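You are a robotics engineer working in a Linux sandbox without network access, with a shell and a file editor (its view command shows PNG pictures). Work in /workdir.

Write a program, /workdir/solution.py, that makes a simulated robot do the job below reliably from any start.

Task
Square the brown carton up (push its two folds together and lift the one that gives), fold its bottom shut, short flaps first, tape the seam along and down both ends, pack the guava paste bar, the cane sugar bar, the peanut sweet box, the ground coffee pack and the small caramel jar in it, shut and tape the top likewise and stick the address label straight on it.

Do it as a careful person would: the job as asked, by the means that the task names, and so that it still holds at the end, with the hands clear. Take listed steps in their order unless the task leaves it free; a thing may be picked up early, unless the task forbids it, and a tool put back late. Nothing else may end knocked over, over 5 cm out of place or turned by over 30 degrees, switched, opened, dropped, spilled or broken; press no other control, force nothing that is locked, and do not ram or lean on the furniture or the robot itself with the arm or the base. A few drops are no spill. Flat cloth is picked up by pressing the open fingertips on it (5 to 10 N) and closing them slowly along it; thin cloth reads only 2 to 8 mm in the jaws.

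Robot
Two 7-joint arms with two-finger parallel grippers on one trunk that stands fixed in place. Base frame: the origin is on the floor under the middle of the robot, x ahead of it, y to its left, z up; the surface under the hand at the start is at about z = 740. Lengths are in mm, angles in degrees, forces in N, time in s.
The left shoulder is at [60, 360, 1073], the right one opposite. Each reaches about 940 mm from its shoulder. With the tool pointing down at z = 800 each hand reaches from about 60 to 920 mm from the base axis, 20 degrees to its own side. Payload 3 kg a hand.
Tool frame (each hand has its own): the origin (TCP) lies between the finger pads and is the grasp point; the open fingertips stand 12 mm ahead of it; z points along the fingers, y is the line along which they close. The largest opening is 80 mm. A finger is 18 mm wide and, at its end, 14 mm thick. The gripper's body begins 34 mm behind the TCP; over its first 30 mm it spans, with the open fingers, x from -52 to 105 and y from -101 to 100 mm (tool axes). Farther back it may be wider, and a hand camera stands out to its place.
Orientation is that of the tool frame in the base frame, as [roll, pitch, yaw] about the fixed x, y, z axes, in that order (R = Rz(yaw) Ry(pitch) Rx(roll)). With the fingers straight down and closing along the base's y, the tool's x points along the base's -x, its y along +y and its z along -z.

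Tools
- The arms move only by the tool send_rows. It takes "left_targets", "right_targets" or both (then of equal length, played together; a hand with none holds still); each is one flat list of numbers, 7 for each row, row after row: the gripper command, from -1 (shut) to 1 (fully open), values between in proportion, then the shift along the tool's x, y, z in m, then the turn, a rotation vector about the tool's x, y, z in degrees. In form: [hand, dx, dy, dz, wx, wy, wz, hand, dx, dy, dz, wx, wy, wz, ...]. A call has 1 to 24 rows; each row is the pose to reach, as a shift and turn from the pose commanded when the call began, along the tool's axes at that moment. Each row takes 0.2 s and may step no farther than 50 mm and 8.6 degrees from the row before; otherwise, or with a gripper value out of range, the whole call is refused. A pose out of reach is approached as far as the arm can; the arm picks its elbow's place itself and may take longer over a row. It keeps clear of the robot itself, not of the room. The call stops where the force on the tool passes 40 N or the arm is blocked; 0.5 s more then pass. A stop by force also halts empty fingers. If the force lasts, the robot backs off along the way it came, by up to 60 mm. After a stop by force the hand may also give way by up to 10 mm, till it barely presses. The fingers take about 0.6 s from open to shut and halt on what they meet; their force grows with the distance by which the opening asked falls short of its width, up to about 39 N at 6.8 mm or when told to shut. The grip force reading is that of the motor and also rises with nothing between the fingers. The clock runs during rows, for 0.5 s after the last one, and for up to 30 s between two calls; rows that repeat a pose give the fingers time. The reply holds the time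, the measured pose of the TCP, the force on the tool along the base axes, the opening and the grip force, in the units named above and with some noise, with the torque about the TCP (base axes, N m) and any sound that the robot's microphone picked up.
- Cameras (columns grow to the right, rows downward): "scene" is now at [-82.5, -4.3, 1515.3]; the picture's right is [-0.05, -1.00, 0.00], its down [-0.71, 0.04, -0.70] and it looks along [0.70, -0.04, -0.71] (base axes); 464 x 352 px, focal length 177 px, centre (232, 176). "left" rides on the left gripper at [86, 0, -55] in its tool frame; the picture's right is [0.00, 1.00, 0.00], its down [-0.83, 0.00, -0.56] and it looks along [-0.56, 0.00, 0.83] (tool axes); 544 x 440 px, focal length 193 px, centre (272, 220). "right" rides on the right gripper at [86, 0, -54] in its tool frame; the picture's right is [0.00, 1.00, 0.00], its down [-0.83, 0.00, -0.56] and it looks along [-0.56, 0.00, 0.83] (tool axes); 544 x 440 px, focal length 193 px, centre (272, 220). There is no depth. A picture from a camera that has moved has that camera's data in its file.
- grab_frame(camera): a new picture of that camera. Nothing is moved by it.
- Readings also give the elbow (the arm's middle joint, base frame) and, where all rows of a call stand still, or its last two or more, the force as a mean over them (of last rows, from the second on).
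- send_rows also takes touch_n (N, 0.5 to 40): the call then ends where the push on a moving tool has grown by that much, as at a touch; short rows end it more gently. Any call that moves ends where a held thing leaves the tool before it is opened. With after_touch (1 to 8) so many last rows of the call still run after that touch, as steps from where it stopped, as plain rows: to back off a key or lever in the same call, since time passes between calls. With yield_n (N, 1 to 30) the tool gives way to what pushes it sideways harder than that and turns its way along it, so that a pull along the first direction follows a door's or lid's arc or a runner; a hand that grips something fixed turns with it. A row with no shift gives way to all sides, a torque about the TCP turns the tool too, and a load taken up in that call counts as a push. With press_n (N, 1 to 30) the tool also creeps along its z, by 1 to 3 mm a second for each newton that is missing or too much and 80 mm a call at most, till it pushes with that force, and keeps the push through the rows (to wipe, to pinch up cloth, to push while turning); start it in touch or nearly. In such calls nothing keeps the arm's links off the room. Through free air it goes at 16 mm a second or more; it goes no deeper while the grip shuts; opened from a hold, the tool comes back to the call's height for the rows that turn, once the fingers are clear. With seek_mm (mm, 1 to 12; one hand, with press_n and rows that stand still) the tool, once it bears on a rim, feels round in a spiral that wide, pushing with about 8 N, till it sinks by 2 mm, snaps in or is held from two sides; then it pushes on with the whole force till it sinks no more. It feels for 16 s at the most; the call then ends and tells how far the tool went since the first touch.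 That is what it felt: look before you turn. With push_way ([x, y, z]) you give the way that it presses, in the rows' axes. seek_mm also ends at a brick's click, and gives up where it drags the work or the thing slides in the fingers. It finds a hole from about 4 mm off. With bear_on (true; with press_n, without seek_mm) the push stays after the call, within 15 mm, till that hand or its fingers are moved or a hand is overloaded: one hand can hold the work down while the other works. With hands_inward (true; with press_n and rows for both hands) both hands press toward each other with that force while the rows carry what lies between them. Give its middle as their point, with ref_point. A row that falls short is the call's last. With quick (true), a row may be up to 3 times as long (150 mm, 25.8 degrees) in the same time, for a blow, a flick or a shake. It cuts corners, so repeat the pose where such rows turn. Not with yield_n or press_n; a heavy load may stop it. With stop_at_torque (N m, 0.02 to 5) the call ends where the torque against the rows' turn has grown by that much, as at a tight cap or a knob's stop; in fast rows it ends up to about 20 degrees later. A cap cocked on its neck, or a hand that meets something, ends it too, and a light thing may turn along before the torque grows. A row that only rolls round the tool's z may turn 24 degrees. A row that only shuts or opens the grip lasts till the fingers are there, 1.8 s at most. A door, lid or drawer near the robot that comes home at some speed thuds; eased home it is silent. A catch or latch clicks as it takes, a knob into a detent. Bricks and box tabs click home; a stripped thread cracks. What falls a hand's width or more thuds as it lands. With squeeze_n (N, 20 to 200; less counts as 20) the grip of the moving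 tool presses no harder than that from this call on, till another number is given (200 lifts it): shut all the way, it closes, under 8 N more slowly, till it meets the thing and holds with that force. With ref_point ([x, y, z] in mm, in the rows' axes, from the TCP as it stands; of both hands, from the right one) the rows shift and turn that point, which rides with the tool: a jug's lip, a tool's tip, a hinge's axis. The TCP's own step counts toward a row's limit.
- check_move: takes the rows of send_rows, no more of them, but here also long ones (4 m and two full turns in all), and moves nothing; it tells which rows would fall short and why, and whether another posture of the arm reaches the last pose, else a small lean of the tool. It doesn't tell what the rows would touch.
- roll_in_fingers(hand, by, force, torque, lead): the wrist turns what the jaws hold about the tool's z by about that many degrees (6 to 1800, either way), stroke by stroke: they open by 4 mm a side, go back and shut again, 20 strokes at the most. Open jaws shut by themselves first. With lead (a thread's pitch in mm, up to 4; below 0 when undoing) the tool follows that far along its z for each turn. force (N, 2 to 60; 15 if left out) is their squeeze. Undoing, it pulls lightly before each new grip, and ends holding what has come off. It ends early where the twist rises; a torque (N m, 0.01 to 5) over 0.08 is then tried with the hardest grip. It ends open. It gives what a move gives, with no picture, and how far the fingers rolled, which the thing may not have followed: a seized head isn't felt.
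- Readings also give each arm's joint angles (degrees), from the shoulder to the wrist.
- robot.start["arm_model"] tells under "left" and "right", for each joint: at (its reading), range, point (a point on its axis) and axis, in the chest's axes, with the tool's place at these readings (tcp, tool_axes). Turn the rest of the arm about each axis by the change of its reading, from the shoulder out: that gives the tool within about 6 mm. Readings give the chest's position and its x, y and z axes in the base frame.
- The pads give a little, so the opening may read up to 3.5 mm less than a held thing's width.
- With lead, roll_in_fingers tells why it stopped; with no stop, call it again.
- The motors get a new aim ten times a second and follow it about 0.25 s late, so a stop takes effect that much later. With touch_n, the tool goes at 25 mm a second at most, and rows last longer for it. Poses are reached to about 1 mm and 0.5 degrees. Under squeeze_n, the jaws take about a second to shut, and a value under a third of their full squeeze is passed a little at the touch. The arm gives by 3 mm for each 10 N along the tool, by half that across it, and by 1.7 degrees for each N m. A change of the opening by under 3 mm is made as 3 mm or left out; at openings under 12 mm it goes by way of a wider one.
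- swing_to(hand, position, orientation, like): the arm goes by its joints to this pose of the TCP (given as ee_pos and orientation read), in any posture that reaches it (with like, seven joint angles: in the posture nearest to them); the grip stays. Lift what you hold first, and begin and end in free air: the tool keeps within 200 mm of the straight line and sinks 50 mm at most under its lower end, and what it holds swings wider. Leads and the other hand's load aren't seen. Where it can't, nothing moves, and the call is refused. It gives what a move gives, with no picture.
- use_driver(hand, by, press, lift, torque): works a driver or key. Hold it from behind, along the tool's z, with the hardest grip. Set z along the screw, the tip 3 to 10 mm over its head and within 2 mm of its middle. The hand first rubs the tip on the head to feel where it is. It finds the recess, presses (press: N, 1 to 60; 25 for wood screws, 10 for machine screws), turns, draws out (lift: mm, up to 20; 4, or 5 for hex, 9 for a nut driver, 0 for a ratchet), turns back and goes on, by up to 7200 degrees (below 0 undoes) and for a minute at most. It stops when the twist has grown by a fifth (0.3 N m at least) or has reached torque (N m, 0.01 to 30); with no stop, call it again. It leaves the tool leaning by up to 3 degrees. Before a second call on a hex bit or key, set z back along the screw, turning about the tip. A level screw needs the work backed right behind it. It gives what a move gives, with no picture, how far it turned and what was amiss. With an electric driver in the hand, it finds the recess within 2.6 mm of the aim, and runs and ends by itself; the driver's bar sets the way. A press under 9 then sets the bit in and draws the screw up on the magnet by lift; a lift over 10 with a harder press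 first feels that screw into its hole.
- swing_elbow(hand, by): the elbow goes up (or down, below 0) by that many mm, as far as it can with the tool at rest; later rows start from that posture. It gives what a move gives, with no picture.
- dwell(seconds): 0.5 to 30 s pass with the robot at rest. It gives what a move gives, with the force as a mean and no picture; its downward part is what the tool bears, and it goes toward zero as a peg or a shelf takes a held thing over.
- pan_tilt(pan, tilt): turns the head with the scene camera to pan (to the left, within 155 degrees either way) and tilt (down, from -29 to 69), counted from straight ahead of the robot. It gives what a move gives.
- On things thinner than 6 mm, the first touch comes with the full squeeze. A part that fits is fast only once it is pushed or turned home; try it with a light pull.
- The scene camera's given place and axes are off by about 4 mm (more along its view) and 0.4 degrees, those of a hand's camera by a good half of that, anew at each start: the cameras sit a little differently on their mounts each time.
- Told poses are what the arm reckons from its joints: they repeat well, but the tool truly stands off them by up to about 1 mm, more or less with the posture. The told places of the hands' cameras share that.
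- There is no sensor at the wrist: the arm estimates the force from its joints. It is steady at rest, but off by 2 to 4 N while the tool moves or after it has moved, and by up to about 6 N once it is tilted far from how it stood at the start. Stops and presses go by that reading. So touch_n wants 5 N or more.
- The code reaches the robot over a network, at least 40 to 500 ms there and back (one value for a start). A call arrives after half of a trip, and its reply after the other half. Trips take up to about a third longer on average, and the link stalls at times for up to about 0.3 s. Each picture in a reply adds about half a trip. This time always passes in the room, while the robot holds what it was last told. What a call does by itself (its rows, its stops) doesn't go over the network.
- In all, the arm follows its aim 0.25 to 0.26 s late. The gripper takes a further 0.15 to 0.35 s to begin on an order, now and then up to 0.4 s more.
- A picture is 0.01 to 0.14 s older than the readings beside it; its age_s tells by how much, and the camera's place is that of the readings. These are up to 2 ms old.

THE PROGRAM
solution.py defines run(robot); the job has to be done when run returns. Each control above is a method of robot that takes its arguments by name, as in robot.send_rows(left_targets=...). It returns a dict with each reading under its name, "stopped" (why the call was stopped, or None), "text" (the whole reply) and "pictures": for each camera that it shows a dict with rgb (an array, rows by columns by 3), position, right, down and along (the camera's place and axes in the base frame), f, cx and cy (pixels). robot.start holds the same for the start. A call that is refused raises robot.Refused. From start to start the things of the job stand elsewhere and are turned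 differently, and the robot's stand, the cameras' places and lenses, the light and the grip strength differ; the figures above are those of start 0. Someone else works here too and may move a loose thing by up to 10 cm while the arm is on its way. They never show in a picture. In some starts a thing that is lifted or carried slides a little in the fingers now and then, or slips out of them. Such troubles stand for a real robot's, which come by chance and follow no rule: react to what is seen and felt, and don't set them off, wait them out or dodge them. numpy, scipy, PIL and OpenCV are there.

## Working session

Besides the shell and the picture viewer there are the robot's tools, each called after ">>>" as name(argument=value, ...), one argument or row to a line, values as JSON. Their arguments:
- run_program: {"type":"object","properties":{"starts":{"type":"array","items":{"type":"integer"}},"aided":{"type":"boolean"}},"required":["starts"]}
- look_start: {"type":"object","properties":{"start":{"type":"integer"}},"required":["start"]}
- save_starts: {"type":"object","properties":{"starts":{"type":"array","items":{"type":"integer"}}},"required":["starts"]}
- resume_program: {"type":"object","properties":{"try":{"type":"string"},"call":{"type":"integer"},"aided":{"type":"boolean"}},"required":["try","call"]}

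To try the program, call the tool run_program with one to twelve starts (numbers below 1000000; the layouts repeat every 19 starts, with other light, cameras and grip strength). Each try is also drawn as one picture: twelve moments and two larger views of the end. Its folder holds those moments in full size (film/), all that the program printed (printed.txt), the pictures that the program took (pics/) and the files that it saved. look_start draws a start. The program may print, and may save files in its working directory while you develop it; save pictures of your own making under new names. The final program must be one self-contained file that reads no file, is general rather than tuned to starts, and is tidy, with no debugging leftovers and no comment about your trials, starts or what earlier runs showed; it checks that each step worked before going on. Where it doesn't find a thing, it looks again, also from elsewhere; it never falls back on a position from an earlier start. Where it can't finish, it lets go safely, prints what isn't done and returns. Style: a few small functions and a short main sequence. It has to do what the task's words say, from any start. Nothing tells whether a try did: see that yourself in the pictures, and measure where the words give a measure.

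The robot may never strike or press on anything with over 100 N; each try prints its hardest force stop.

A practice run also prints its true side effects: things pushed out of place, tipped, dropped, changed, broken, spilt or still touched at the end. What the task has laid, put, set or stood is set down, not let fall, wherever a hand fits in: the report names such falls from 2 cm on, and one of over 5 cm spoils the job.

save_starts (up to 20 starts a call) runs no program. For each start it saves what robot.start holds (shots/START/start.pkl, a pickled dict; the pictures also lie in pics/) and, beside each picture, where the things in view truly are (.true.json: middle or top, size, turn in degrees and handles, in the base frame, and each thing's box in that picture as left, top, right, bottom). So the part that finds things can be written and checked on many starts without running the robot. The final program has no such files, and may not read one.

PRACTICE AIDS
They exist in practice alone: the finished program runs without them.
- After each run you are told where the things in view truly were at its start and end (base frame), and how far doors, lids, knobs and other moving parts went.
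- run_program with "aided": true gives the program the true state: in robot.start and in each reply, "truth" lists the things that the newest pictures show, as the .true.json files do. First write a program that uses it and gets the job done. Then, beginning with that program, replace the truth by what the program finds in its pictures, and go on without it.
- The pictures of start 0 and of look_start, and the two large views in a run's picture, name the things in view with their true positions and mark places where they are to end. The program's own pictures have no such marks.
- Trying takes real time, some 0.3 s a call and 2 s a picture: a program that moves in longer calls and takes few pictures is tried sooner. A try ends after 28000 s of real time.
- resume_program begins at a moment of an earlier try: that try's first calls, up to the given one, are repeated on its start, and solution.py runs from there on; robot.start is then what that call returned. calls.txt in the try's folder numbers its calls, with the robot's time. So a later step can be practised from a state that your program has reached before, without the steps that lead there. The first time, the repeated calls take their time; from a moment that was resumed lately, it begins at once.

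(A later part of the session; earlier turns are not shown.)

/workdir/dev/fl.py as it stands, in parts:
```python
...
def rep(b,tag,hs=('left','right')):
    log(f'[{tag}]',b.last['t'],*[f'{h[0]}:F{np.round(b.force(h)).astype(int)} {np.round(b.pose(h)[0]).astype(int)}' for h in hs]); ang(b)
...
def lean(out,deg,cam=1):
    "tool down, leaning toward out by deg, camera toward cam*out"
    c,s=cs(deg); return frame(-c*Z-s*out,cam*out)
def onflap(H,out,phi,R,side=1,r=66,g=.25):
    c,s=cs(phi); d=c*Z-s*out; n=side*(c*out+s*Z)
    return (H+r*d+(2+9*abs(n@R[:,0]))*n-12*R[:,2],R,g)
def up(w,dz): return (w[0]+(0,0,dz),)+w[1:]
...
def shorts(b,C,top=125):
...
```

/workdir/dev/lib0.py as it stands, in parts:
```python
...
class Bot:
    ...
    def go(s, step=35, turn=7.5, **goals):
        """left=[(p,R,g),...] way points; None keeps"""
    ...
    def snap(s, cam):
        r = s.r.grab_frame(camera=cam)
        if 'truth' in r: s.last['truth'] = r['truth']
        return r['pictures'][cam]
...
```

```bash
cd /workdir/dev; ls; cat lib0.py; cat fl.py; cat e8.py; cat tail.py
```

```text
e1.py
e2.py
e3.py
e4.py
e5.py
e6.py
e7.py
e8.py
fl.py
geo.py
kin.py
last.sh
lib0.py
log.txt
mk.sh
mont.py
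sh.sh
show.sh
sq.py
t1.py
t2.py
tail.py
import numpy as np, cv2
from scipy.spatial.transform import Rotation as Rot
_log=open('log.txt','w')
def log(*a):
    print(*a,file=_log,flush=True)
np.set_printoptions(precision=1,suppress=True,linewidth=200)
DOWN = np.diag([-1.0, 1.0, -1.0])
def rot(axis, deg):
    a = {'x': (1,0,0), 'y': (0,1,0), 'z': (0,0,1)}.get(axis, axis) if isinstance(axis, str) else axis
    a = np.array(a, float)
    return Rot.from_rotvec(a/np.linalg.norm(a)*np.radians(deg)).as_matrix()
def unit(v):
    v = np.array(v, float); return v/np.linalg.norm(v)
def frame(z, x):
    z = unit(z); x = np.array(x, float); x = unit(x - z*(x@z))
    return np.column_stack([x, np.cross(z, x), z])
STRICT=True
class Halt(Exception): pass
class Bot:
    def __init__(s, robot):
        s.r = robot; s.last = robot.start; s.cmd = {}; s.grip = {}
        for h in ('left','right'):
            s.sync(h); s.grip[h] = s.last[h+'_width']/40-1 if s.last[h+'_finger_force']<8 else -1.0
            s.grip[h] = float(np.clip(s.grip[h],-1,1))
    def pose(s, h):
        return np.array(s.last[h+'_ee_pos'], float), Rot.from_euler('xyz', s.last[h+'_orientation'], degrees=True).as_matrix()
    def force(s,h): return np.array(s.last[h+'_force'],float)
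    def sync(s, h): s.cmd[h] = s.pose(h)
    def play(s, paths, **kw):
        """paths: {hand: [(p, R, grip)...]}"""
        n = len(next(iter(paths.values())))
        for i in range(0, n, 24):
            args = {}; start={h:s.cmd[h][0] for h in paths}
            for h, path in paths.items():
                p0, R0 = s.cmd[h]; rows = []
                for p, R, g in path[i:i+24]:
                    rows += [float(g), *(R0.T@(p-p0)/1000), *Rot.from_matrix(R0.T@R).as_rotvec(degrees=True)]
                args[h+'_targets'] = [round(float(v),6) for v in rows]
            s.last = s.r.send_rows(**args, **kw)
            for h, path in paths.items():
                p, R, g = path[i:i+24][-1]; s.cmd[h] = (p, R); s.grip[h] = g
                moved=np.linalg.norm(p-start[h])
                if 'press_n' in kw and not s.last['stopped']:
                    q,Q=s.pose(h); w=Q@np.array(kw.get('push_way',(0,0,1.)))
                    s.cmd[h]=(q+w*max(0,-s.force(h)@w)/2.7,R)
                elif s.last['stopped'] or np.linalg.norm(s.pose(h)[0]-p)>15: s.sync(h)
                elif moved>60 and np.linalg.norm(s.force(h))<5: s.sync(h)
            if s.last['stopped'] or 'out of reach' in s.last['text'] or 'leant' in s.last['text']: log('!!',[x for x in s.last['text'].split('\n') if 'stopped in' in x or 'out of reach' in x or 'leant' in x], {h:s.pose(h)[0] for h in paths})
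            if STRICT and ('out of reach' in s.last['text'] or (s.last['stopped'] and 'touch_n' not in kw)): raise Halt()
            if s.last['stopped'] or any(np.linalg.norm(s.pose(h)[0]-paths[h][i:i+24][-1][0])>45 for h in paths): break
        return s.last
    def line(s, a, b, n):
        w = Rot.from_matrix(a[1].T@b[1]).as_rotvec()
        return [(a[0]+(b[0]-a[0])*k/n, a[1]@Rot.from_rotvec(w*k/n).as_matrix(), b[2]) for k in range(1, n+1)]
    def go(s, step=35, turn=7.5, **goals):
        """left=[(p,R,g),...] way points; None keeps"""
        kw = {k: goals.pop(k) for k in list(goals) if k not in ('left','right')}
        goals = {h: (g if isinstance(g, list) else [g]) for h, g in goals.items()}
        cur = {h: (*s.cmd[h], s.grip[h]) for h in goals}
        paths = {h: [] for h in goals}
        for i in range(max(map(len, goals.values()))):
            nxt = {}; n = 1
            for h in goals:
                w = goals[h][min(i, len(goals[h])-1)]; w = tuple(w)+(None,)*(3-len(w))
                nxt[h] = (cur[h][0] if w[0] is None else np.array(w[0], float), cur[h][1] if w[1] is None else w[1], cur[h][2] if w[2] is None else w[2])
                n = max(n, np.linalg.norm(nxt[h][0]-cur[h][0])/step, np.degrees(Rot.from_matrix(cur[h][1].T@nxt[h][1]).magnitude())/turn)
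            for h in goals: paths[h] += s.line(cur[h], nxt[h], int(np.ceil(n-1e-6)))
            cur = nxt
        return s.play(paths, **kw)
    def swing(s,h,p,R,like):
        s.last=s.r.swing_to(hand=h,position=[float(v) for v in p],orientation=[float(v) for v in Rot.from_matrix(R).as_euler('xyz',degrees=True)],like=[float(v) for v in like]); s.sync(h)
    def home(s,h):
        s.swing(h,(480,330 if h=='left' else -330,1100),DOWN,[0,-15,0,135,0,60,0])
    def say(s, tag=''):
        l = s.last
        log(f"[{tag}] t={l['t']} stop={l['stopped']}")
        for h in ('left','right'):
            log('   ', h[0], l[h+'_ee_pos'], l[h+'_orientation'], 'F', l[h+'_force'], 'T', l[h+'_wrist_torque'], 'w', l[h+'_width'], l[h+'_finger_force'], 'q', [round(v) for v in l[h+'_joint angles']], 'err', np.round(s.pose(h)[0]-s.cmd[h][0],1))
        extra = [x for x in l['text'].split('\n') if not x.startswith(('t:','left_','right_','chest','head','left joints','right joints'))]
        if extra: log('    ', extra)
    def truth(s, full=False):
        for t in s.last.get('truth', []):
            if full: log('     ', {k:v for k,v in t.items() if k not in ('box','moves','shut_open')})
            elif 'carton' in t['name'] : log('     ', t['name'], t.get('centre',t.get('top')), t.get('now',''), t.get('yaw',''), t.get('tilt',''))
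    def snap(s, cam):
        r = s.r.grab_frame(camera=cam)
        if 'truth' in r: s.last['truth'] = r['truth']
        return r['pictures'][cam]
    def cam_pose(s, eye, at, up=(0,0,1)):
        """tool pose so that hand camera is at eye looking at `at`; picture down ~ toward -up or so"""
        al = unit(np.array(at,float)-eye); dn = np.array(up,float); dn = unit(dn-al*(dn@al)); rt = np.cross(dn, al)
        C = np.column_stack([rt, dn, al]); Ct = np.column_stack([[0,1,0],[-0.8272,0,-0.562],[-0.562,0,0.8272]])
        R = C@Ct.T
        return np.array(eye,float)-R@np.array([86,0,-55.]), R
def ang(b):
    T={t['name'].replace('brown carton','').strip():t for t in b.last.get('truth',[]) if 'carton' in t['name']}
    o=[]
    for n,t in sorted(T.items()):
        if 'now' in t: o.append(''.join(w[0] for w in n.split())+'=%g'%t['now'])
    for n in ('','inside'):
        if n in T: t=T[n]; o.append(f"{n or 'body'} {t.get('centre',t.get('top'))} yaw {t['yaw']} tilt {t.get('tilt','')}")
    log('      ',' '.join(o)); return T
def brief(b,tag='',hs='lr'):
    l=b.last; s=f"[{tag}] t={l['t']}"
    for h in ('left','right'):
        if h[0] in hs: s+=f" {h[0]}:{np.array(l[h+'_ee_pos'])} F{np.array(l[h+'_force'])} w{l[h+'_width']}"
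    extra = [x for x in l['text'].split('\n') if not x.startswith(('t:','left_','right_','chest','head','left joints','right joints'))]
    log(s,*extra)
X,Y,Z=np.eye(3)
def rep(b,tag,hs=('left','right')):
    log(f'[{tag}]',b.last['t'],*[f'{h[0]}:F{np.round(b.force(h)).astype(int)} {np.round(b.pose(h)[0]).astype(int)}' for h in hs]); ang(b)
def qs(b): log('[q]',*[np.round(b.last[h+'_joint angles']).astype(int) for h in ('left','right')])
def lean(out,deg,cam=1):
    "tool down, leaning toward out by deg, camera toward cam*out"
    c,s=cs(deg); return frame(-c*Z-s*out,cam*out)
def onflap(H,out,phi,R,side=1,r=66,g=.25):
    c,s=cs(phi); d=c*Z-s*out; n=side*(c*out+s*Z)
    return (H+r*d+(2+9*abs(n@R[:,0]))*n-12*R[:,2],R,g)
def up(w,dz): return (w[0]+(0,0,dz),)+w[1:]
def splay(b,C):
    P=lambda sg,t: onflap(C+sg*86.5*Y,sg*Y,t,lean(sg*Y,0),-1)
    both=lambda ts,dz=0: dict(left=[up(P(1,t),dz) for t in ts],right=[up(P(-1,t),dz) for t in ts])
    b.go(**both([12],70)); b.go(**both([12]+list(range(8,-101,-6)))); rep(b,'splay')
    b.go(**both([-80,-60,-40])); b.go(**both([-40],90)); b.snap('scene'); rep(b,'rel')
def shorts(b,C,top=125):
    def P(sg,t): return onflap(C+sg*122*X-4*Z-sg*25*Y,sg*X,t,lean(sg*X,-10 if sg>0 else 15),r=np.interp(t,[0,90],[68,58]))
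    both=lambda ts,dz=0: dict(left=[up(P(-1,t),dz) for t in ts],right=[up(P(1,t),dz) for t in ts])
    w=both([-10],60)
    b.go(left=((C[0]-100,C[1]+200,C[2]+160),w['left'][0][1]),right=((C[0]+30,C[1]-200,C[2]+160),RR))
    b.go(right=((C[0]+60,C[1]-150,C[2]+150),w['right'][0][1]))
    b.go(**w); b.go(**both(range(-10,61,5))); rep(b,'short60')
    b.go(**both(list(range(65,top+1,5))+[top]*8)); rep(b,'short')
    b.go(**both(range(top,40,-10))); b.go(**both([45],90)); b.snap('scene'); rep(b,'rel')
def longs(b,C):
    Rr=lean(-Y,35); Rl=lean(Y,35); Rh=lean(Y,28,-1)
    b.go(right=[((C[0]+40,C[1]-200,C[2]+170),),((C[0],C[1]-260,C[2]+100),Rr,.25)])
    h=C+(0,32,13)
    b.go(left=[(h+(0,0,90),Rh,1),(h+(0,0,3),)]); rep(b,'hold')
    hold(b,'left',10,6,bear_on=True,push_way=list(Rh.T@-Z)); rep(b,'hold')
    P=lambda sg,t,dx=0: onflap(C+sg*86.5*Y+dx*X,sg*Y,t,lean(sg*Y,35))
    w=P(-1,-85)
    b.go(right=[(w[0]+(0,-50,20),),w]+[P(-1,t) for t in range(-80,31,6)]); rep(b,'r30')
    b.go(right=[P(-1,t) for t in range(36,91,6)]); rep(b,'r90')
    b.go(left=[(h+(0,30,70),),(h+(0,150,140),),(C+(0,260,130),DOWN),(C+(0,260,100),Rl,.25)]); rep(b,'left off')
    w=P(1,-85)
    b.go(left=[(w[0]+(0,50,20),),w]+[P(1,t) for t in range(-80,31,6)]); rep(b,'l30')
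    b.go(left=[P(1,t) for t in list(range(36,91,6))+[90]*10]); rep(b,'l90')
    b.go(left=[P(1,t) for t in range(80,10,-10)]+[(C+(0,150,150),)],right=[P(-1,t) for t in range(80,10,-10)]+[(C+(0,-150,150),)]); b.snap('scene'); rep(b,'rel')
    b.go(right=(C+(0,-300,170),DOWN))
    b.go(left=[(C+(-70,0,130),DOWN,1),(C+(-70,0,17),)],step=15); hold(b,'left',12,6,bear_on=True); rep(b,'shut'); b.snap('scene')
def centre(b):
    a=V(*T(b,'brown carton back wall')['centre']); c=V(*T(b,'brown carton inside')['top'])
    return V((a[0]+c[0])/2,c[1],a[2]+51)
def main(b):
    qs(b); b.home('right'); b.home('left'); qs(b); b.snap('scene')
    C=centre(b); log(C); shorts(b,C); qs(b)
    C=centre(b); log(C); longs(b,C); qs(b)
def run(robot):
    b=Bot(robot)
    try: main(b)
    except Halt: b.say('HALT'); b.snap('scene'); ang(b); b.snap('left'); b.snap('right')
```

```bash
cd /workdir/dev; cat sq.py; cat t1.py; cat e7.py; cat sh.sh show.sh mk.sh last.sh mont.py geo.py
```

```text
RL=rot('z',-90)@DOWN; RR=rot('z',90)@DOWN
def V(*a): return np.array(a,float)
def cs(d): return np.cos(np.radians(d)),np.sin(np.radians(d))
def T(b,name): return next(t for t in b.last['truth'] if t['name']==name)
def hold(b,h,n,rows=4,**kw):
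    return b.play({h:[(*b.cmd[h],b.grip[h])]*rows},press_n=n,**kw)
def drag17(b):
    b.go(left=[((680,110,900),DOWN,.5),((680,110,775),)], right=[((680,-130,900),DOWN,.5),((680,-130,775),)])
    b.go(left=((680,110,762.5),),right=((680,-130,764),))
    pl,pr=b.cmd['left'][0],b.cmd['right'][0]
    b.go(left=(pl+(-125,-35,0),),right=(pr+(-125,-35,0),),step=15)
    b.go(left=((555,75,860),),right=((555,-165,860),))
def square(b,x,y):
    "x,y: middle of the flat carton"
    b.go(left=[((x,y+220,860),RL,.25),((x,y+220,753.5),)],right=[((x,y-220,860),RR,.25),((x,y-220,753.5),)])
    def tips(th):
        c,s=cs(th); fold=y+205-60*min(th,40)/40
        push=np.interp(th,[2,8,20,45,90],[10,10,3,1,1])
        l=V(x,fold+max(9,54-55*c/s)-push,753.5)
        r=V(x,fold-240-170*c-9-2*s+push,747.5+170*s-np.interp(th,[20,60],[0,12]))
        return (l,RL,.25),(r,RR,.25)
    l,r=tips(2); b.go(left=l,right=r,step=4); brief(b,'squeeze'); ang(b)
    for ths in ((3,4,5,6,8,10,13,16,20),(25,30,35,40,45),(50,55,60,65,70,75,80,85,88)):
        w=[tips(t) for t in ths]; b.play({'left':[k[0] for k in w],'right':[k[1] for k in w]}); brief(b,'arc%d'%ths[-1]); ang(b)
    hold(b,'right',12,10,bear_on=True); brief(b,'bear'); ang(b)
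    p=b.cmd['left'][0]; mid=b.pose('right')[0][1]+130
    b.go(left=[(p+(0,20,20),),((x,p[1]+20,960),),((x,mid+60,960),),((x,mid+60,935),)]); brief(b,'ltop'); ang(b)
    hold(b,'left',12,8,bear_on=True); brief(b,'bear'); ang(b)
    p=b.cmd['right'][0]
    b.go(right=[(p+(0,-15,15),),((x,p[1]-15,950),),((x,mid-80,950),),((x,mid-80,935),)])
    hold(b,'right',12,8,bear_on=True); brief(b,'bear'); ang(b)
    b.go(left=[(b.cmd['left'][0]+(0,0,40),),((x-30,mid+330,1020),)])
    p=b.pose('right')[0]
    def arc(th): 
        c,s=cs(th); return p+170*V(0,-c,s-1)
    def rel(ths,n):
        d=b.cmd['right'][0]-arc(ths[0])
        b.play({'right':[(arc(t)+d,RR,.25) for t in ths]},press_n=n); brief(b,str(ths[-1]),'r'); ang(b)
    rel(range(90,137,2),12)
    hold(b,'right',12,24); hold(b,'right',12,24); brief(b,'dwell','r'); ang(b)
    p=b.pose('right')[0]
    b.go(right=[(p+(0,-30,45),),(p+(0,-30,120),)],step=10); ang(b)
    b.last=b.r.dwell(seconds=2); b.snap('scene'); ang(b)
def stand(b,x,y,to):
    "x,y: middle of the top wall of the lying tube"
    R=frame((1,0,0),(0,-1,0)); p=V(x-136+15,y,915)
    b.go(right=[((x-150,y,1050),DOWN,0),(p+(-80,0,80),R),(p+(-40,0,0),),(p,)]); brief(b,'at flap','r')
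    b.go(right=(p,R,-1)); b.play({'right':[(p,R,-1)]*4}); brief(b,'pinch','r'); ang(b)
    b.go(right=(p+(0,0,170),),step=25); brief(b,'lift','r'); b.snap('scene'); ang(b)
    R1=rot('y',90)@R
    q=V(to[0],to[1]-86,1085)
    b.go(right=[(q+(0,60,0),R1),(q,DOWN)]); brief(b,'hang','r'); b.snap('scene'); ang(b)
    b.go(right=(q+(0,0,-1085+740+272-15+5),),step=10); brief(b,'down','r'); b.snap('scene'); ang(b)
    b.go(right=(None,None,-.3)); b.go(right=(b.cmd['right'][0]+(0,0,80),)); b.snap('scene'); ang(b)
def V(*a): return np.array(a,float)
def cs(d): return np.cos(np.radians(d)),np.sin(np.radians(d))
def T(b,name):
    return next(t for t in b.last['truth'] if t['name']==name)
ROLLER=V(-186,-31,0)
def gunpose(p,g):
    c,s=cs(g); R=frame((0,1,0),(s,0,c))
    return V(*p)-R@ROLLER,R
def pick_gun(b,h,yaw):
    R=rot('z',yaw)@DOWN; p=V(*h)-50*R[:,0]
    b.go(right=[(p+(0,0,120),R,.3),(p,)]); b.go(right=(p,R,-1)); b.play({'right':[(p,R,-1)]*4})
    b.go(right=(p+(0,0,250),)); brief(b,'gun','r')
def look(b,eye,at,up=(0,0,-1)):
    p,R=b.cam_pose(V(*eye),at,up); b.go(left=(p,R)); b.snap('left')
def main(b):
    drag17(b)
    square(b,586,-45)
    c=T(b,'brown carton back wall')['centre']
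    stand(b,c[0],c[1],(636,-25))
    C=centre(b); log(C); splay(b,C)
    C=centre(b); log(C); shorts(b,C)
    C=centre(b); log(C); longs(b,C)
#!/bin/bash
cd /workdir/dev; ./show.sh 900 | tail -n +${1:-1} | sed 's/body \[[^]]*\] yaw [^ ]* tilt [^ ]* //g; s/stops so far: [0-9]*, the hardest at [0-9]* N//; s/ tilt  */ /g; s/inside/in/g; s/(the readings are from after the stop)//; s/out of reach, approached as far as the arm can/OOR/;s/  */ /g' | cut -c1-${2:-260}
#!/bin/bash
D=$(/workdir/dev/last.sh); sed 's/[a-z][a-z]f=-\?0\(\.[0-9]\)\? //g; s/bw=[0-9.]* //; s/rw=[0-9.]* //; s/; the commanded pose.*//; s/ the force on the tool changed by as much as was asked/ touch/' $D/log.txt | awk '/^\[/{if(l)print l; l=$0; next} /^       [a-z]/{sub(/^ +/," | "); l=l $0; next} {if(l)print l; l=$0} END{print l}' | cut -c1-${1:-230}
#!/bin/bash
cd /workdir/dev; cat "$@" > ../solution.py; python3 -m py_compile ../solution.py && echo built
#!/bin/bash
ls -d /workdir/runs/*/ | sort -V | tail -${1:-1} | head -1
import sys,cv2,numpy as np
# mont.py out scale cols [r] files...
out,scale,cols=sys.argv[1],float(sys.argv[2]),int(sys.argv[3]); fs=sys.argv[4:]
flip=fs[0]=='r'
if flip: fs=fs[1:]
ims=[cv2.imread(f) for f in fs]
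H=max(i.shape[0] for i in ims);W=max(i.shape[1] for i in ims)
o=[]
for f,i in zip(fs,ims):
    if flip and 'scene' not in f: i=i[::-1,::-1]
    c=np.zeros((H,W,3),np.uint8);c[:i.shape[0],:i.shape[1]]=i
    c=cv2.resize(c,None,fx=scale,fy=scale,interpolation=cv2.INTER_CUBIC if scale>1 else cv2.INTER_AREA)
    cv2.putText(c,f.split('/')[-1][:-4],(3,14),0,0.5,(0,255,0),1)
    o.append(c)
while len(o)%cols:o.append(o[0]*0)
cv2.imwrite(out,np.vstack([np.hstack(o[i:i+cols]) for i in range(0,len(o),cols)]))
import numpy as np,json,cv2
def load(f):
    c=json.load(open(f[:-4]+'.json')); c={k:np.array(v) for k,v in c.items()}; c['rgb']=cv2.imread(f)[...,::-1]; return c
def ray(c,u,v): return c['along']+c['right']*(u-c['cx'])/c['f']+c['down']*(v-c['cy'])/c['f']
def onz(c,u,v,z): d=ray(c,u,v); return c['position']+d*(z-c['position'][2])/d[2]
def proj(c,P):
    d=np.asarray(P,float)-c['position']; z=d@c['along']; return np.stack([c['cx']+c['f']*(d@c['right'])/z,c['cy']+c['f']*(d@c['down'])/z],-1)
def ortho(c,z,x0,x1,y0,y1,s=2,grid=50):
    xs=np.arange(x1,x0,-1/s);ys=np.arange(y1,y0,-1/s)
    X,Y=np.meshgrid(xs,ys,indexing='ij');P=np.stack([X,Y,X*0+z],-1);uv=proj(c,P).astype(np.float32)-.5
    im=cv2.remap(np.ascontiguousarray(c['rgb'][...,::-1]),uv[...,0],uv[...,1],cv2.INTER_CUBIC)
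    if grid:
        for x in range(int(np.ceil(x0/grid)*grid),int(x1),grid):
            r=min(int((x1-x)*s),im.shape[0]-1);im[r,::4]=(0,255,0);cv2.putText(im,str(x),(0,r),0,.4,(0,255,255))
        for y in range(int(np.ceil(y0/grid)*grid),int(y1),grid):
            r=min(int((y1-y)*s),im.shape[1]-1);im[::4,r]=(0,255,0);cv2.putText(im,str(y),(r,10),0,.4,(0,255,255))
    return im
def plane(c,o,ax,ay,x0,x1,y0,y1,s=2,grid=20):
    xs=np.arange(x0,x1,1/s);ys=np.arange(y0,y1,1/s)
    X,Y=np.meshgrid(xs,ys);P=np.array(o)+X[...,None]*np.array(ax)+Y[...,None]*np.array(ay);uv=proj(c,P).astype(np.float32)-.5
    im=cv2.remap(np.ascontiguousarray(c['rgb'][...,::-1]),uv[...,0],uv[...,1],cv2.INTER_CUBIC)
    if grid:
        for y in range(int(np.ceil(y0/grid)*grid),int(y1),grid):
            r=int((y-y0)*s);im[r,::4]=(0,255,0);cv2.putText(im,str(y),(0,r),0,.35,(0,0,255))
        for x in range(int(np.ceil(x0/grid)*grid),int(x1),grid):
            r=int((x-x0)*s);im[::4,r]=(0,255,0);cv2.putText(im,str(x),(r,10),0,.35,(0,0,255))
    return im
```

>>> resume_program(
  try="runs/024_start17",
  call=39,
  aided=true,
)

```text
start 17: the program ran to its end; ended at 122 s after 11 calls; force stops 0; side effects: sweets carton left bottom is still touched; sweets carton right bottom is still touched; picture: runs/025_start17/film.png
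truly, at the start (base frame, mm): guava paste bar middle [888.0, 256.0, 756.0], turned 135.0 degrees; brown carton inside top [665.0, 75.0, 828.0], turned -90.0 degrees; cane sugar bar middle [648.0, 271.0, 754.0], turned -12.0 degrees; peanut sweet box middle [821.0, 438.0, 757.0], turned -116.0 degrees; ground coffee pack middle [712.0, 410.0, 759.0], turned -14.0 degrees; small caramel jar middle [658.0, 490.0, 770.0], turned -168.0 degrees; address label middle [695.0, -485.0, 815.0], turned -90.0 degrees; brown carton back wall middle [710.0, -95.0, 752.0], turned to 178.0 degrees (shut 90.0, open 0.0); brown carton back bottom flap middle [616.0, -95.0, 752.0], turned to 0.0 degrees (shut 90.0, open 0.0); brown carton back top flap middle [804.0, -95.0, 752.0], turned to 0.0 degrees (shut 90.0, open 0.0); brown carton left bottom flap middle [620.0, 110.0, 749.0], turned to 0.0 degrees (shut 90.0, open 0.0); red tape gun middle [724.0, -316.0, 769.0], turned 2.0 degrees; brown carton front bottom flap middle [616.0, 75.0, 742.0], turned to 0.0 degrees (shut 90.0, open 0.0); brown carton left wall middle [710.0, 110.0, 749.0], turned to 2.0 degrees (shut 90.0, open 0.0); brown carton front top flap middle [804.0, 75.0, 742.0], turned to 0.0 degrees (shut 90.0, open 0.0)
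truly, at the end (base frame, mm): brown carton middle [641.0, 59.0, 876.0], turned -180.0 degrees; guava paste bar middle [888.0, 256.0, 756.0], turned 135.0 degrees; cane sugar bar middle [648.0, 271.0, 754.0], turned -12.0 degrees; peanut sweet box middle [821.0, 438.0, 757.0], turned -116.0 degrees; ground coffee pack middle [712.0, 410.0, 759.0], turned -14.0 degrees; small caramel jar middle [658.0, 490.0, 770.0], turned -168.0 degrees; address label middle [695.0, -485.0, 815.0], turned -90.0 degrees; brown carton right bottom flap middle [556.0, -29.0, 943.0], turned to 63.4 degrees (shut 90.0, open 0.0); brown carton left bottom flap middle [724.0, -26.0, 945.0], turned to 59.1 degrees (shut 90.0, open 0.0); brown carton right wall middle [518.0, -29.0, 876.0], turned to 88.3 degrees (shut 90.0, open 0.0); brown carton left wall middle [761.0, -27.0, 876.0], turned to 88.3 degrees (shut 90.0, open 0.0); brown carton front bottom flap middle [641.0, 93.0, 954.0], turned to -51.8 degrees (shut 90.0, open 0.0); brown carton back bottom flap middle [638.0, -148.0, 954.0], turned to -51.4 degrees (shut 90.0, open 0.0); brown carton back wall middle [638.0, -115.0, 876.0], turned to 91.7 degrees (shut 90.0, open 0.0); brown carton right top flap middle [518.0, -29.0, 787.0], turned to -0.0 degrees (shut 90.0, open 0.0); brown carton left top flap middle [761.0, -27.0, 787.0], turned to -0.0 degrees (shut 90.0, open 0.0)
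truly, parts that move: brown carton back wall turns from 90 (shut) to 0 (open) degrees: 178 at the start, 45 to 178 on the way, 91.7 at the end; brown carton back bottom flap turns from 90 (shut) to 0 (open) degrees: 0 at the start, -102.3 to 2.2 on the way, -51.4 at the end; brown carton back top flap turns from 90 (shut) to 0 (open) degrees: 0 at the start, 0 to 0.4 on the way, 0.3 at the end; brown carton left bottom flap turns from 90 (shut) to 0 (open) degrees: 0 at the start, 0 to 59.1 on the way, 59.1 at the end; brown carton front bottom flap turns from 90 (shut) to 0 (open) degrees: 0 at the start, -103.1 to 0.4 on the way, -51.8 at the end; brown carton left wall turns from 90 (shut) to 0 (open) degrees: 2 at the start, 2 to 135 on the way, 88.3 at the end; brown carton front top flap turns from 90 (shut) to 0 (open) degrees: 0 at the start, 0 to 0.4 on the way, 0.2 at the end; brown carton left top flap turns from 90 (shut) to 0 (open) degrees: 0 at the start, 0 to 0 on the way, -0 at the end
```

```bash
cd /workdir/dev; ./sh.sh 1 400; ls ../runs/025_start17 ../runs/025_start17/pics
```

```text
[q] [-30 30 66 96 -28 73 -48] [ 4 12 17 102 -4 67 -67]
[q] [ 3 -23 1 139 1 65 4] [ 2 -23 1 139 1 65 4]
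[640. -25. 927.]
[short60] 119.4 l:F[-3 1 4] [566 -2 972] r:F[2 3 3] [711 -50 974] | bbf=-51.4 fbf=-51.8 lbf=58 lw=88.2 rbf=58.4 in [642.0, -28.0, 921.0] yaw -179.0 
!! ['right hand OOR: row 1 (row 1: the arm would meet the other arm; short by 6.0 mm and 0.0 degrees)'] {'left': array([569.5, -1.4, 966.2]), 'right': array([710.3, -49.9, 973.3])}
[HALT] t=120.4 stop=None
 l [569.5, -1.4, 966.2] [-179.6, 15.3, 179.8] F [-1.3, 2.2, 5.0] T [-0.15, -0.17, 0.1] w 50.0 0.1 q [13, 16, 24, 118, -26, 36, 55] err [0. 0. 0.]
 r [710.3, -49.9, 973.3] [-179.8, -10.1, -0.1] F [1.5, 2.6, 3.7] T [-0.16, -0.39, 0.04] w 50.5 0.1 q [-26, 74, 88, 86, -83, 84, -119] err [0. 0. 0.]
 ['right hand OOR: row 1 (row 1: the arm would meet the other arm; short by 6.0 mm and 0.0 degrees)'] | bbf=-51.4 fbf=-51.8 lbf=59.1 lw=88.3 rbf=63.4 in [642.0, -28.0, 921.0] yaw -180.0 
../runs/025_start17:
calls.txt
film
film.png
log.txt
pics
printed.txt
solution.py

../runs/025_start17/pics:
056_scene.json
056_scene.png
060_scene.json
060_scene.png
068_scene.json
068_scene.png
069_left.json
069_left.png
070_right.json
070_right.png
```

View /workdir/runs/025_start17/film.png

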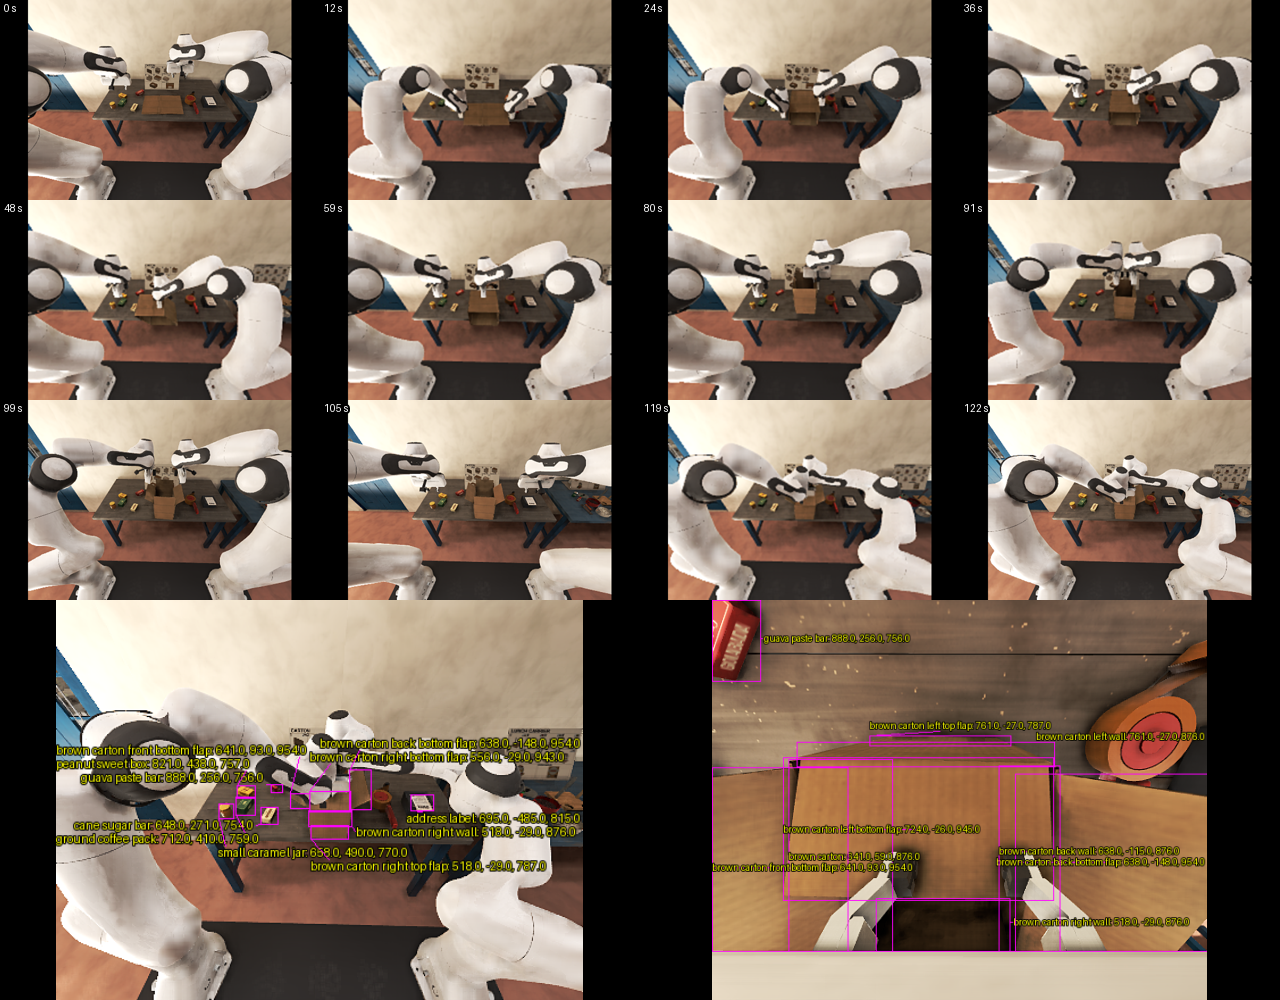

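```bash
cd /workdir/dev
python3 - <<'E'
s=open('fl.py').read()
i=s.index('def shorts'); j=s.index('def centre')
new='''def shorts(b,C,top=105):
    def P(sg,t): return onflap(C+sg*122*X-4*Z,sg*X,t,lean(sg*X,-10 if sg>0 else 18),r=np.interp(t,[0,90],[68,62]))
    both=lambda ts,dz=0: dict(left=[up(P(-1,t),dz) for t in ts],right=[up(P(1,t),dz) for t in ts])
    w=both([-10],60)
    b.go(left=((C[0]-130,C[1]+200,C[2]+160),w['left'][0][1]),right=((C[0]+30,C[1]-200,C[2]+160),RR))
    b.go(right=((C[0]+100,C[1]-150,C[2]+150),w['right'][0][1]))
    b.go(**w); b.go(**both(range(-10,51,5))); rep(b,'short50')
    b.go(left=[P(-1,t) for t in range(55,top+1,5)],right=[P(1,t) for t in (48,46,44,42,40)]); rep(b,'near')
    b.go(left=[P(-1,t) for t in range(top,40,-10)]+[(C+(-130,0,130),),(C+(-130,200,160),)]); rep(b,'near off')
    b.go(right=[P(1,t) for t in range(45,top+1,5)]); rep(b,'far')
    b.go(right=[P(1,t) for t in range(top,40,-10)]+[up(P(1,45),70),(C+(40,-200,160),RR)]); b.snap('scene'); rep(b,'rel')
def longs(b,C):
    Rr=lean(-Y,35); Rl=lean(Y,35); Rh=lean(Y,0)
    b.go(right=(C+(0,-260,100),Rr,.25))
    h=C+(0,52,-34)
    b.go(left=[(C+(-50,150,160),Rh,-.9),(h+(0,0,140),),(h+(0,0,70),)]); rep(b,'above')
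    for dz in (45,25,10,3,0): b.go(left=(h+(0,0,dz),),step=6); rep(b,'hold%d'%dz)
    P=lambda sg,t,dx=0: onflap(C+sg*86.5*Y+dx*X,sg*Y,t,lean(sg*Y,35))
    w=P(-1,-70)
    b.go(right=[(w[0]+(0,-50,20),),w]+[P(-1,t) for t in range(-66,31,6)]); rep(b,'r30')
    b.go(right=[P(-1,t) for t in range(36,55,6)]); rep(b,'r54')
    b.go(left=[(h+(0,0,70),),(h+(0,60,150),),(C+(0,260,130),),(C+(0,260,100),Rl,.25)]); rep(b,'left off')
    w=P(1,-70)
    b.go(left=[(w[0]+(0,50,20),),w]+[P(1,t) for t in range(-66,31,6)]); rep(b,'l30')
    b.go(left=[P(1,t) for t in range(36,55,6)]); rep(b,'l54')
    b.go(left=[P(1,t) for t in list(range(60,91,6))+[90]*5],right=[P(-1,t) for t in list(range(60,91,6))+[90]*5]); rep(b,'l90')
    b.go(left=[P(1,t) for t in range(80,10,-10)]+[(C+(0,150,150),)],right=[P(-1,t) for t in range(80,10,-10)]+[(C+(0,-150,150),)]); b.snap('scene'); rep(b,'rel')
'''
open('fl.py','w').write(s[:i]+new+s[j:])
E
./mk.sh lib0.py sq.py fl.py e8.py tail.py
```

```text
built
```

>>> resume_program(
  try="runs/024_start17",
  call=39,
  aided=true,
)

```text
start 17: the program ran to its end; ended at 118 s after 10 calls; force stops 1, the hardest at 40 N; side effects: sweets carton left bottom is still touched; picture: runs/026_start17/film.png
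truly, at the start (base frame, mm): guava paste bar middle [888.0, 256.0, 756.0], turned 135.0 degrees; brown carton inside top [665.0, 75.0, 828.0], turned -90.0 degrees; cane sugar bar middle [648.0, 271.0, 754.0], turned -12.0 degrees; peanut sweet box middle [821.0, 438.0, 757.0], turned -116.0 degrees; ground coffee pack middle [712.0, 410.0, 759.0], turned -14.0 degrees; small caramel jar middle [658.0, 490.0, 770.0], turned -168.0 degrees; address label middle [695.0, -485.0, 815.0], turned -90.0 degrees; brown carton back wall middle [710.0, -95.0, 752.0], turned to 178.0 degrees (shut 90.0, open 0.0); brown carton back bottom flap middle [616.0, -95.0, 752.0], turned to 0.0 degrees (shut 90.0, open 0.0); brown carton back top flap middle [804.0, -95.0, 752.0], turned to 0.0 degrees (shut 90.0, open 0.0); brown carton left bottom flap middle [620.0, 110.0, 749.0], turned to 0.0 degrees (shut 90.0, open 0.0); red tape gun middle [724.0, -316.0, 769.0], turned 2.0 degrees; brown carton front bottom flap middle [616.0, 75.0, 742.0], turned to 0.0 degrees (shut 90.0, open 0.0); brown carton left wall middle [710.0, 110.0, 749.0], turned to 2.0 degrees (shut 90.0, open 0.0); brown carton front top flap middle [804.0, 75.0, 742.0], turned to 0.0 degrees (shut 90.0, open 0.0)
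truly, at the end (base frame, mm): brown carton middle [649.0, 66.0, 876.0], turned 178.0 degrees; guava paste bar middle [888.0, 256.0, 756.0], turned 135.0 degrees; brown carton inside top [647.0, -21.0, 921.0], turned 178.0 degrees; cane sugar bar middle [648.0, 271.0, 754.0], turned -12.0 degrees; peanut sweet box middle [821.0, 438.0, 757.0], turned -116.0 degrees; ground coffee pack middle [712.0, 410.0, 759.0], turned -14.0 degrees; small caramel jar middle [658.0, 490.0, 770.0], turned -168.0 degrees; address label middle [695.0, -485.0, 815.0], turned -90.0 degrees; brown carton left bottom flap middle [763.0, -25.0, 966.0], turned to 0.7 degrees (shut 90.0, open 0.0); brown carton right bottom flap middle [520.0, -17.0, 966.0], turned to 0.0 degrees (shut 90.0, open 0.0); brown carton left wall middle [763.0, -25.0, 876.0], turned to 86.1 degrees (shut 90.0, open 0.0); brown carton front bottom flap middle [650.0, 99.0, 954.0], turned to -51.6 degrees (shut 90.0, open 0.0); brown carton right wall middle [519.0, -17.0, 876.0], turned to 86.1 degrees (shut 90.0, open 0.0); brown carton back bottom flap middle [632.0, -141.0, 954.0], turned to -51.0 degrees (shut 90.0, open 0.0); brown carton back wall middle [633.0, -107.0, 876.0], turned to 93.9 degrees (shut 90.0, open 0.0); brown carton left top flap middle [763.0, -25.0, 787.0], turned to -0.0 degrees (shut 90.0, open 0.0)
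truly, parts that move: brown carton back wall turns from 90 (shut) to 0 (open) degrees: 178 at the start, 93.9 to 178 on the way, 93.9 at the end; brown carton back bottom flap turns from 90 (shut) to 0 (open) degrees: 0 at the start, -51.5 to 0 on the way, -51 at the end; brown carton back top flap turns from 90 (shut) to 0 (open) degrees: 0 at the start, 0 to 0.3 on the way, 0.3 at the end; brown carton left bottom flap turns from 90 (shut) to 0 (open) degrees: 0 at the start, 0 to 0.7 on the way, 0.7 at the end; brown carton front bottom flap turns from 90 (shut) to 0 (open) degrees: 0 at the start, -51.9 to 0 on the way, -51.6 at the end; brown carton left wall turns from 90 (shut) to 0 (open) degrees: 2 at the start, 2 to 86.1 on the way, 86.1 at the end; brown carton front top flap turns from 90 (shut) to 0 (open) degrees: 0 at the start, 0 to 0.2 on the way, 0.2 at the end; brown carton right bottom flap turns from 90 (shut) to 0 (open) degrees: 0.1 at the start, 0 to 0.1 on the way, 0 at the end
```

```bash
cd /workdir/dev; ./sh.sh 1 300
```

```text
[q] [-30 30 66 96 -28 73 -48] [ 4 12 17 102 -4 67 -67]
[q] [ 3 -23 1 139 1 65 4] [ 2 -23 1 139 1 65 4]
[640. -25. 927.]
!! ['stopped in row 2 (right hand): the force on the tool passed its limit at 40 N 
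[HALT] t=116.6 stop=stopped in row 2 (right hand): the force on the tool passed its limit at 40 N 
 l [492.7, -25.8, 1048.2] [-179.9, 17.9, 179.9] F [0.5, 2.0, 1.6] T [-0.1, -0.16, 0.0] w 50.0 0.0 q [11, 1, 34, 125, -20, 43, 57] err [0. 0. 0.]
 r [765.9, -6.4, 1022.4] [177.4, -7.1, 3.3] F [0.2, 2.1, 3.8] T [0.11, -0.07, 0.09] w 50.5 0.4 q [11, 52, 33, 54, -32, 76, -144] err [0. 0. 0.]
 ['', 'stopped in row 2 (right hand): the force on the tool passed its limit at 40 N | bbf=-51 fbf=-51.6 lw=86.1 in [647.0, -21.0, 921.0] yaw 178.0 
```

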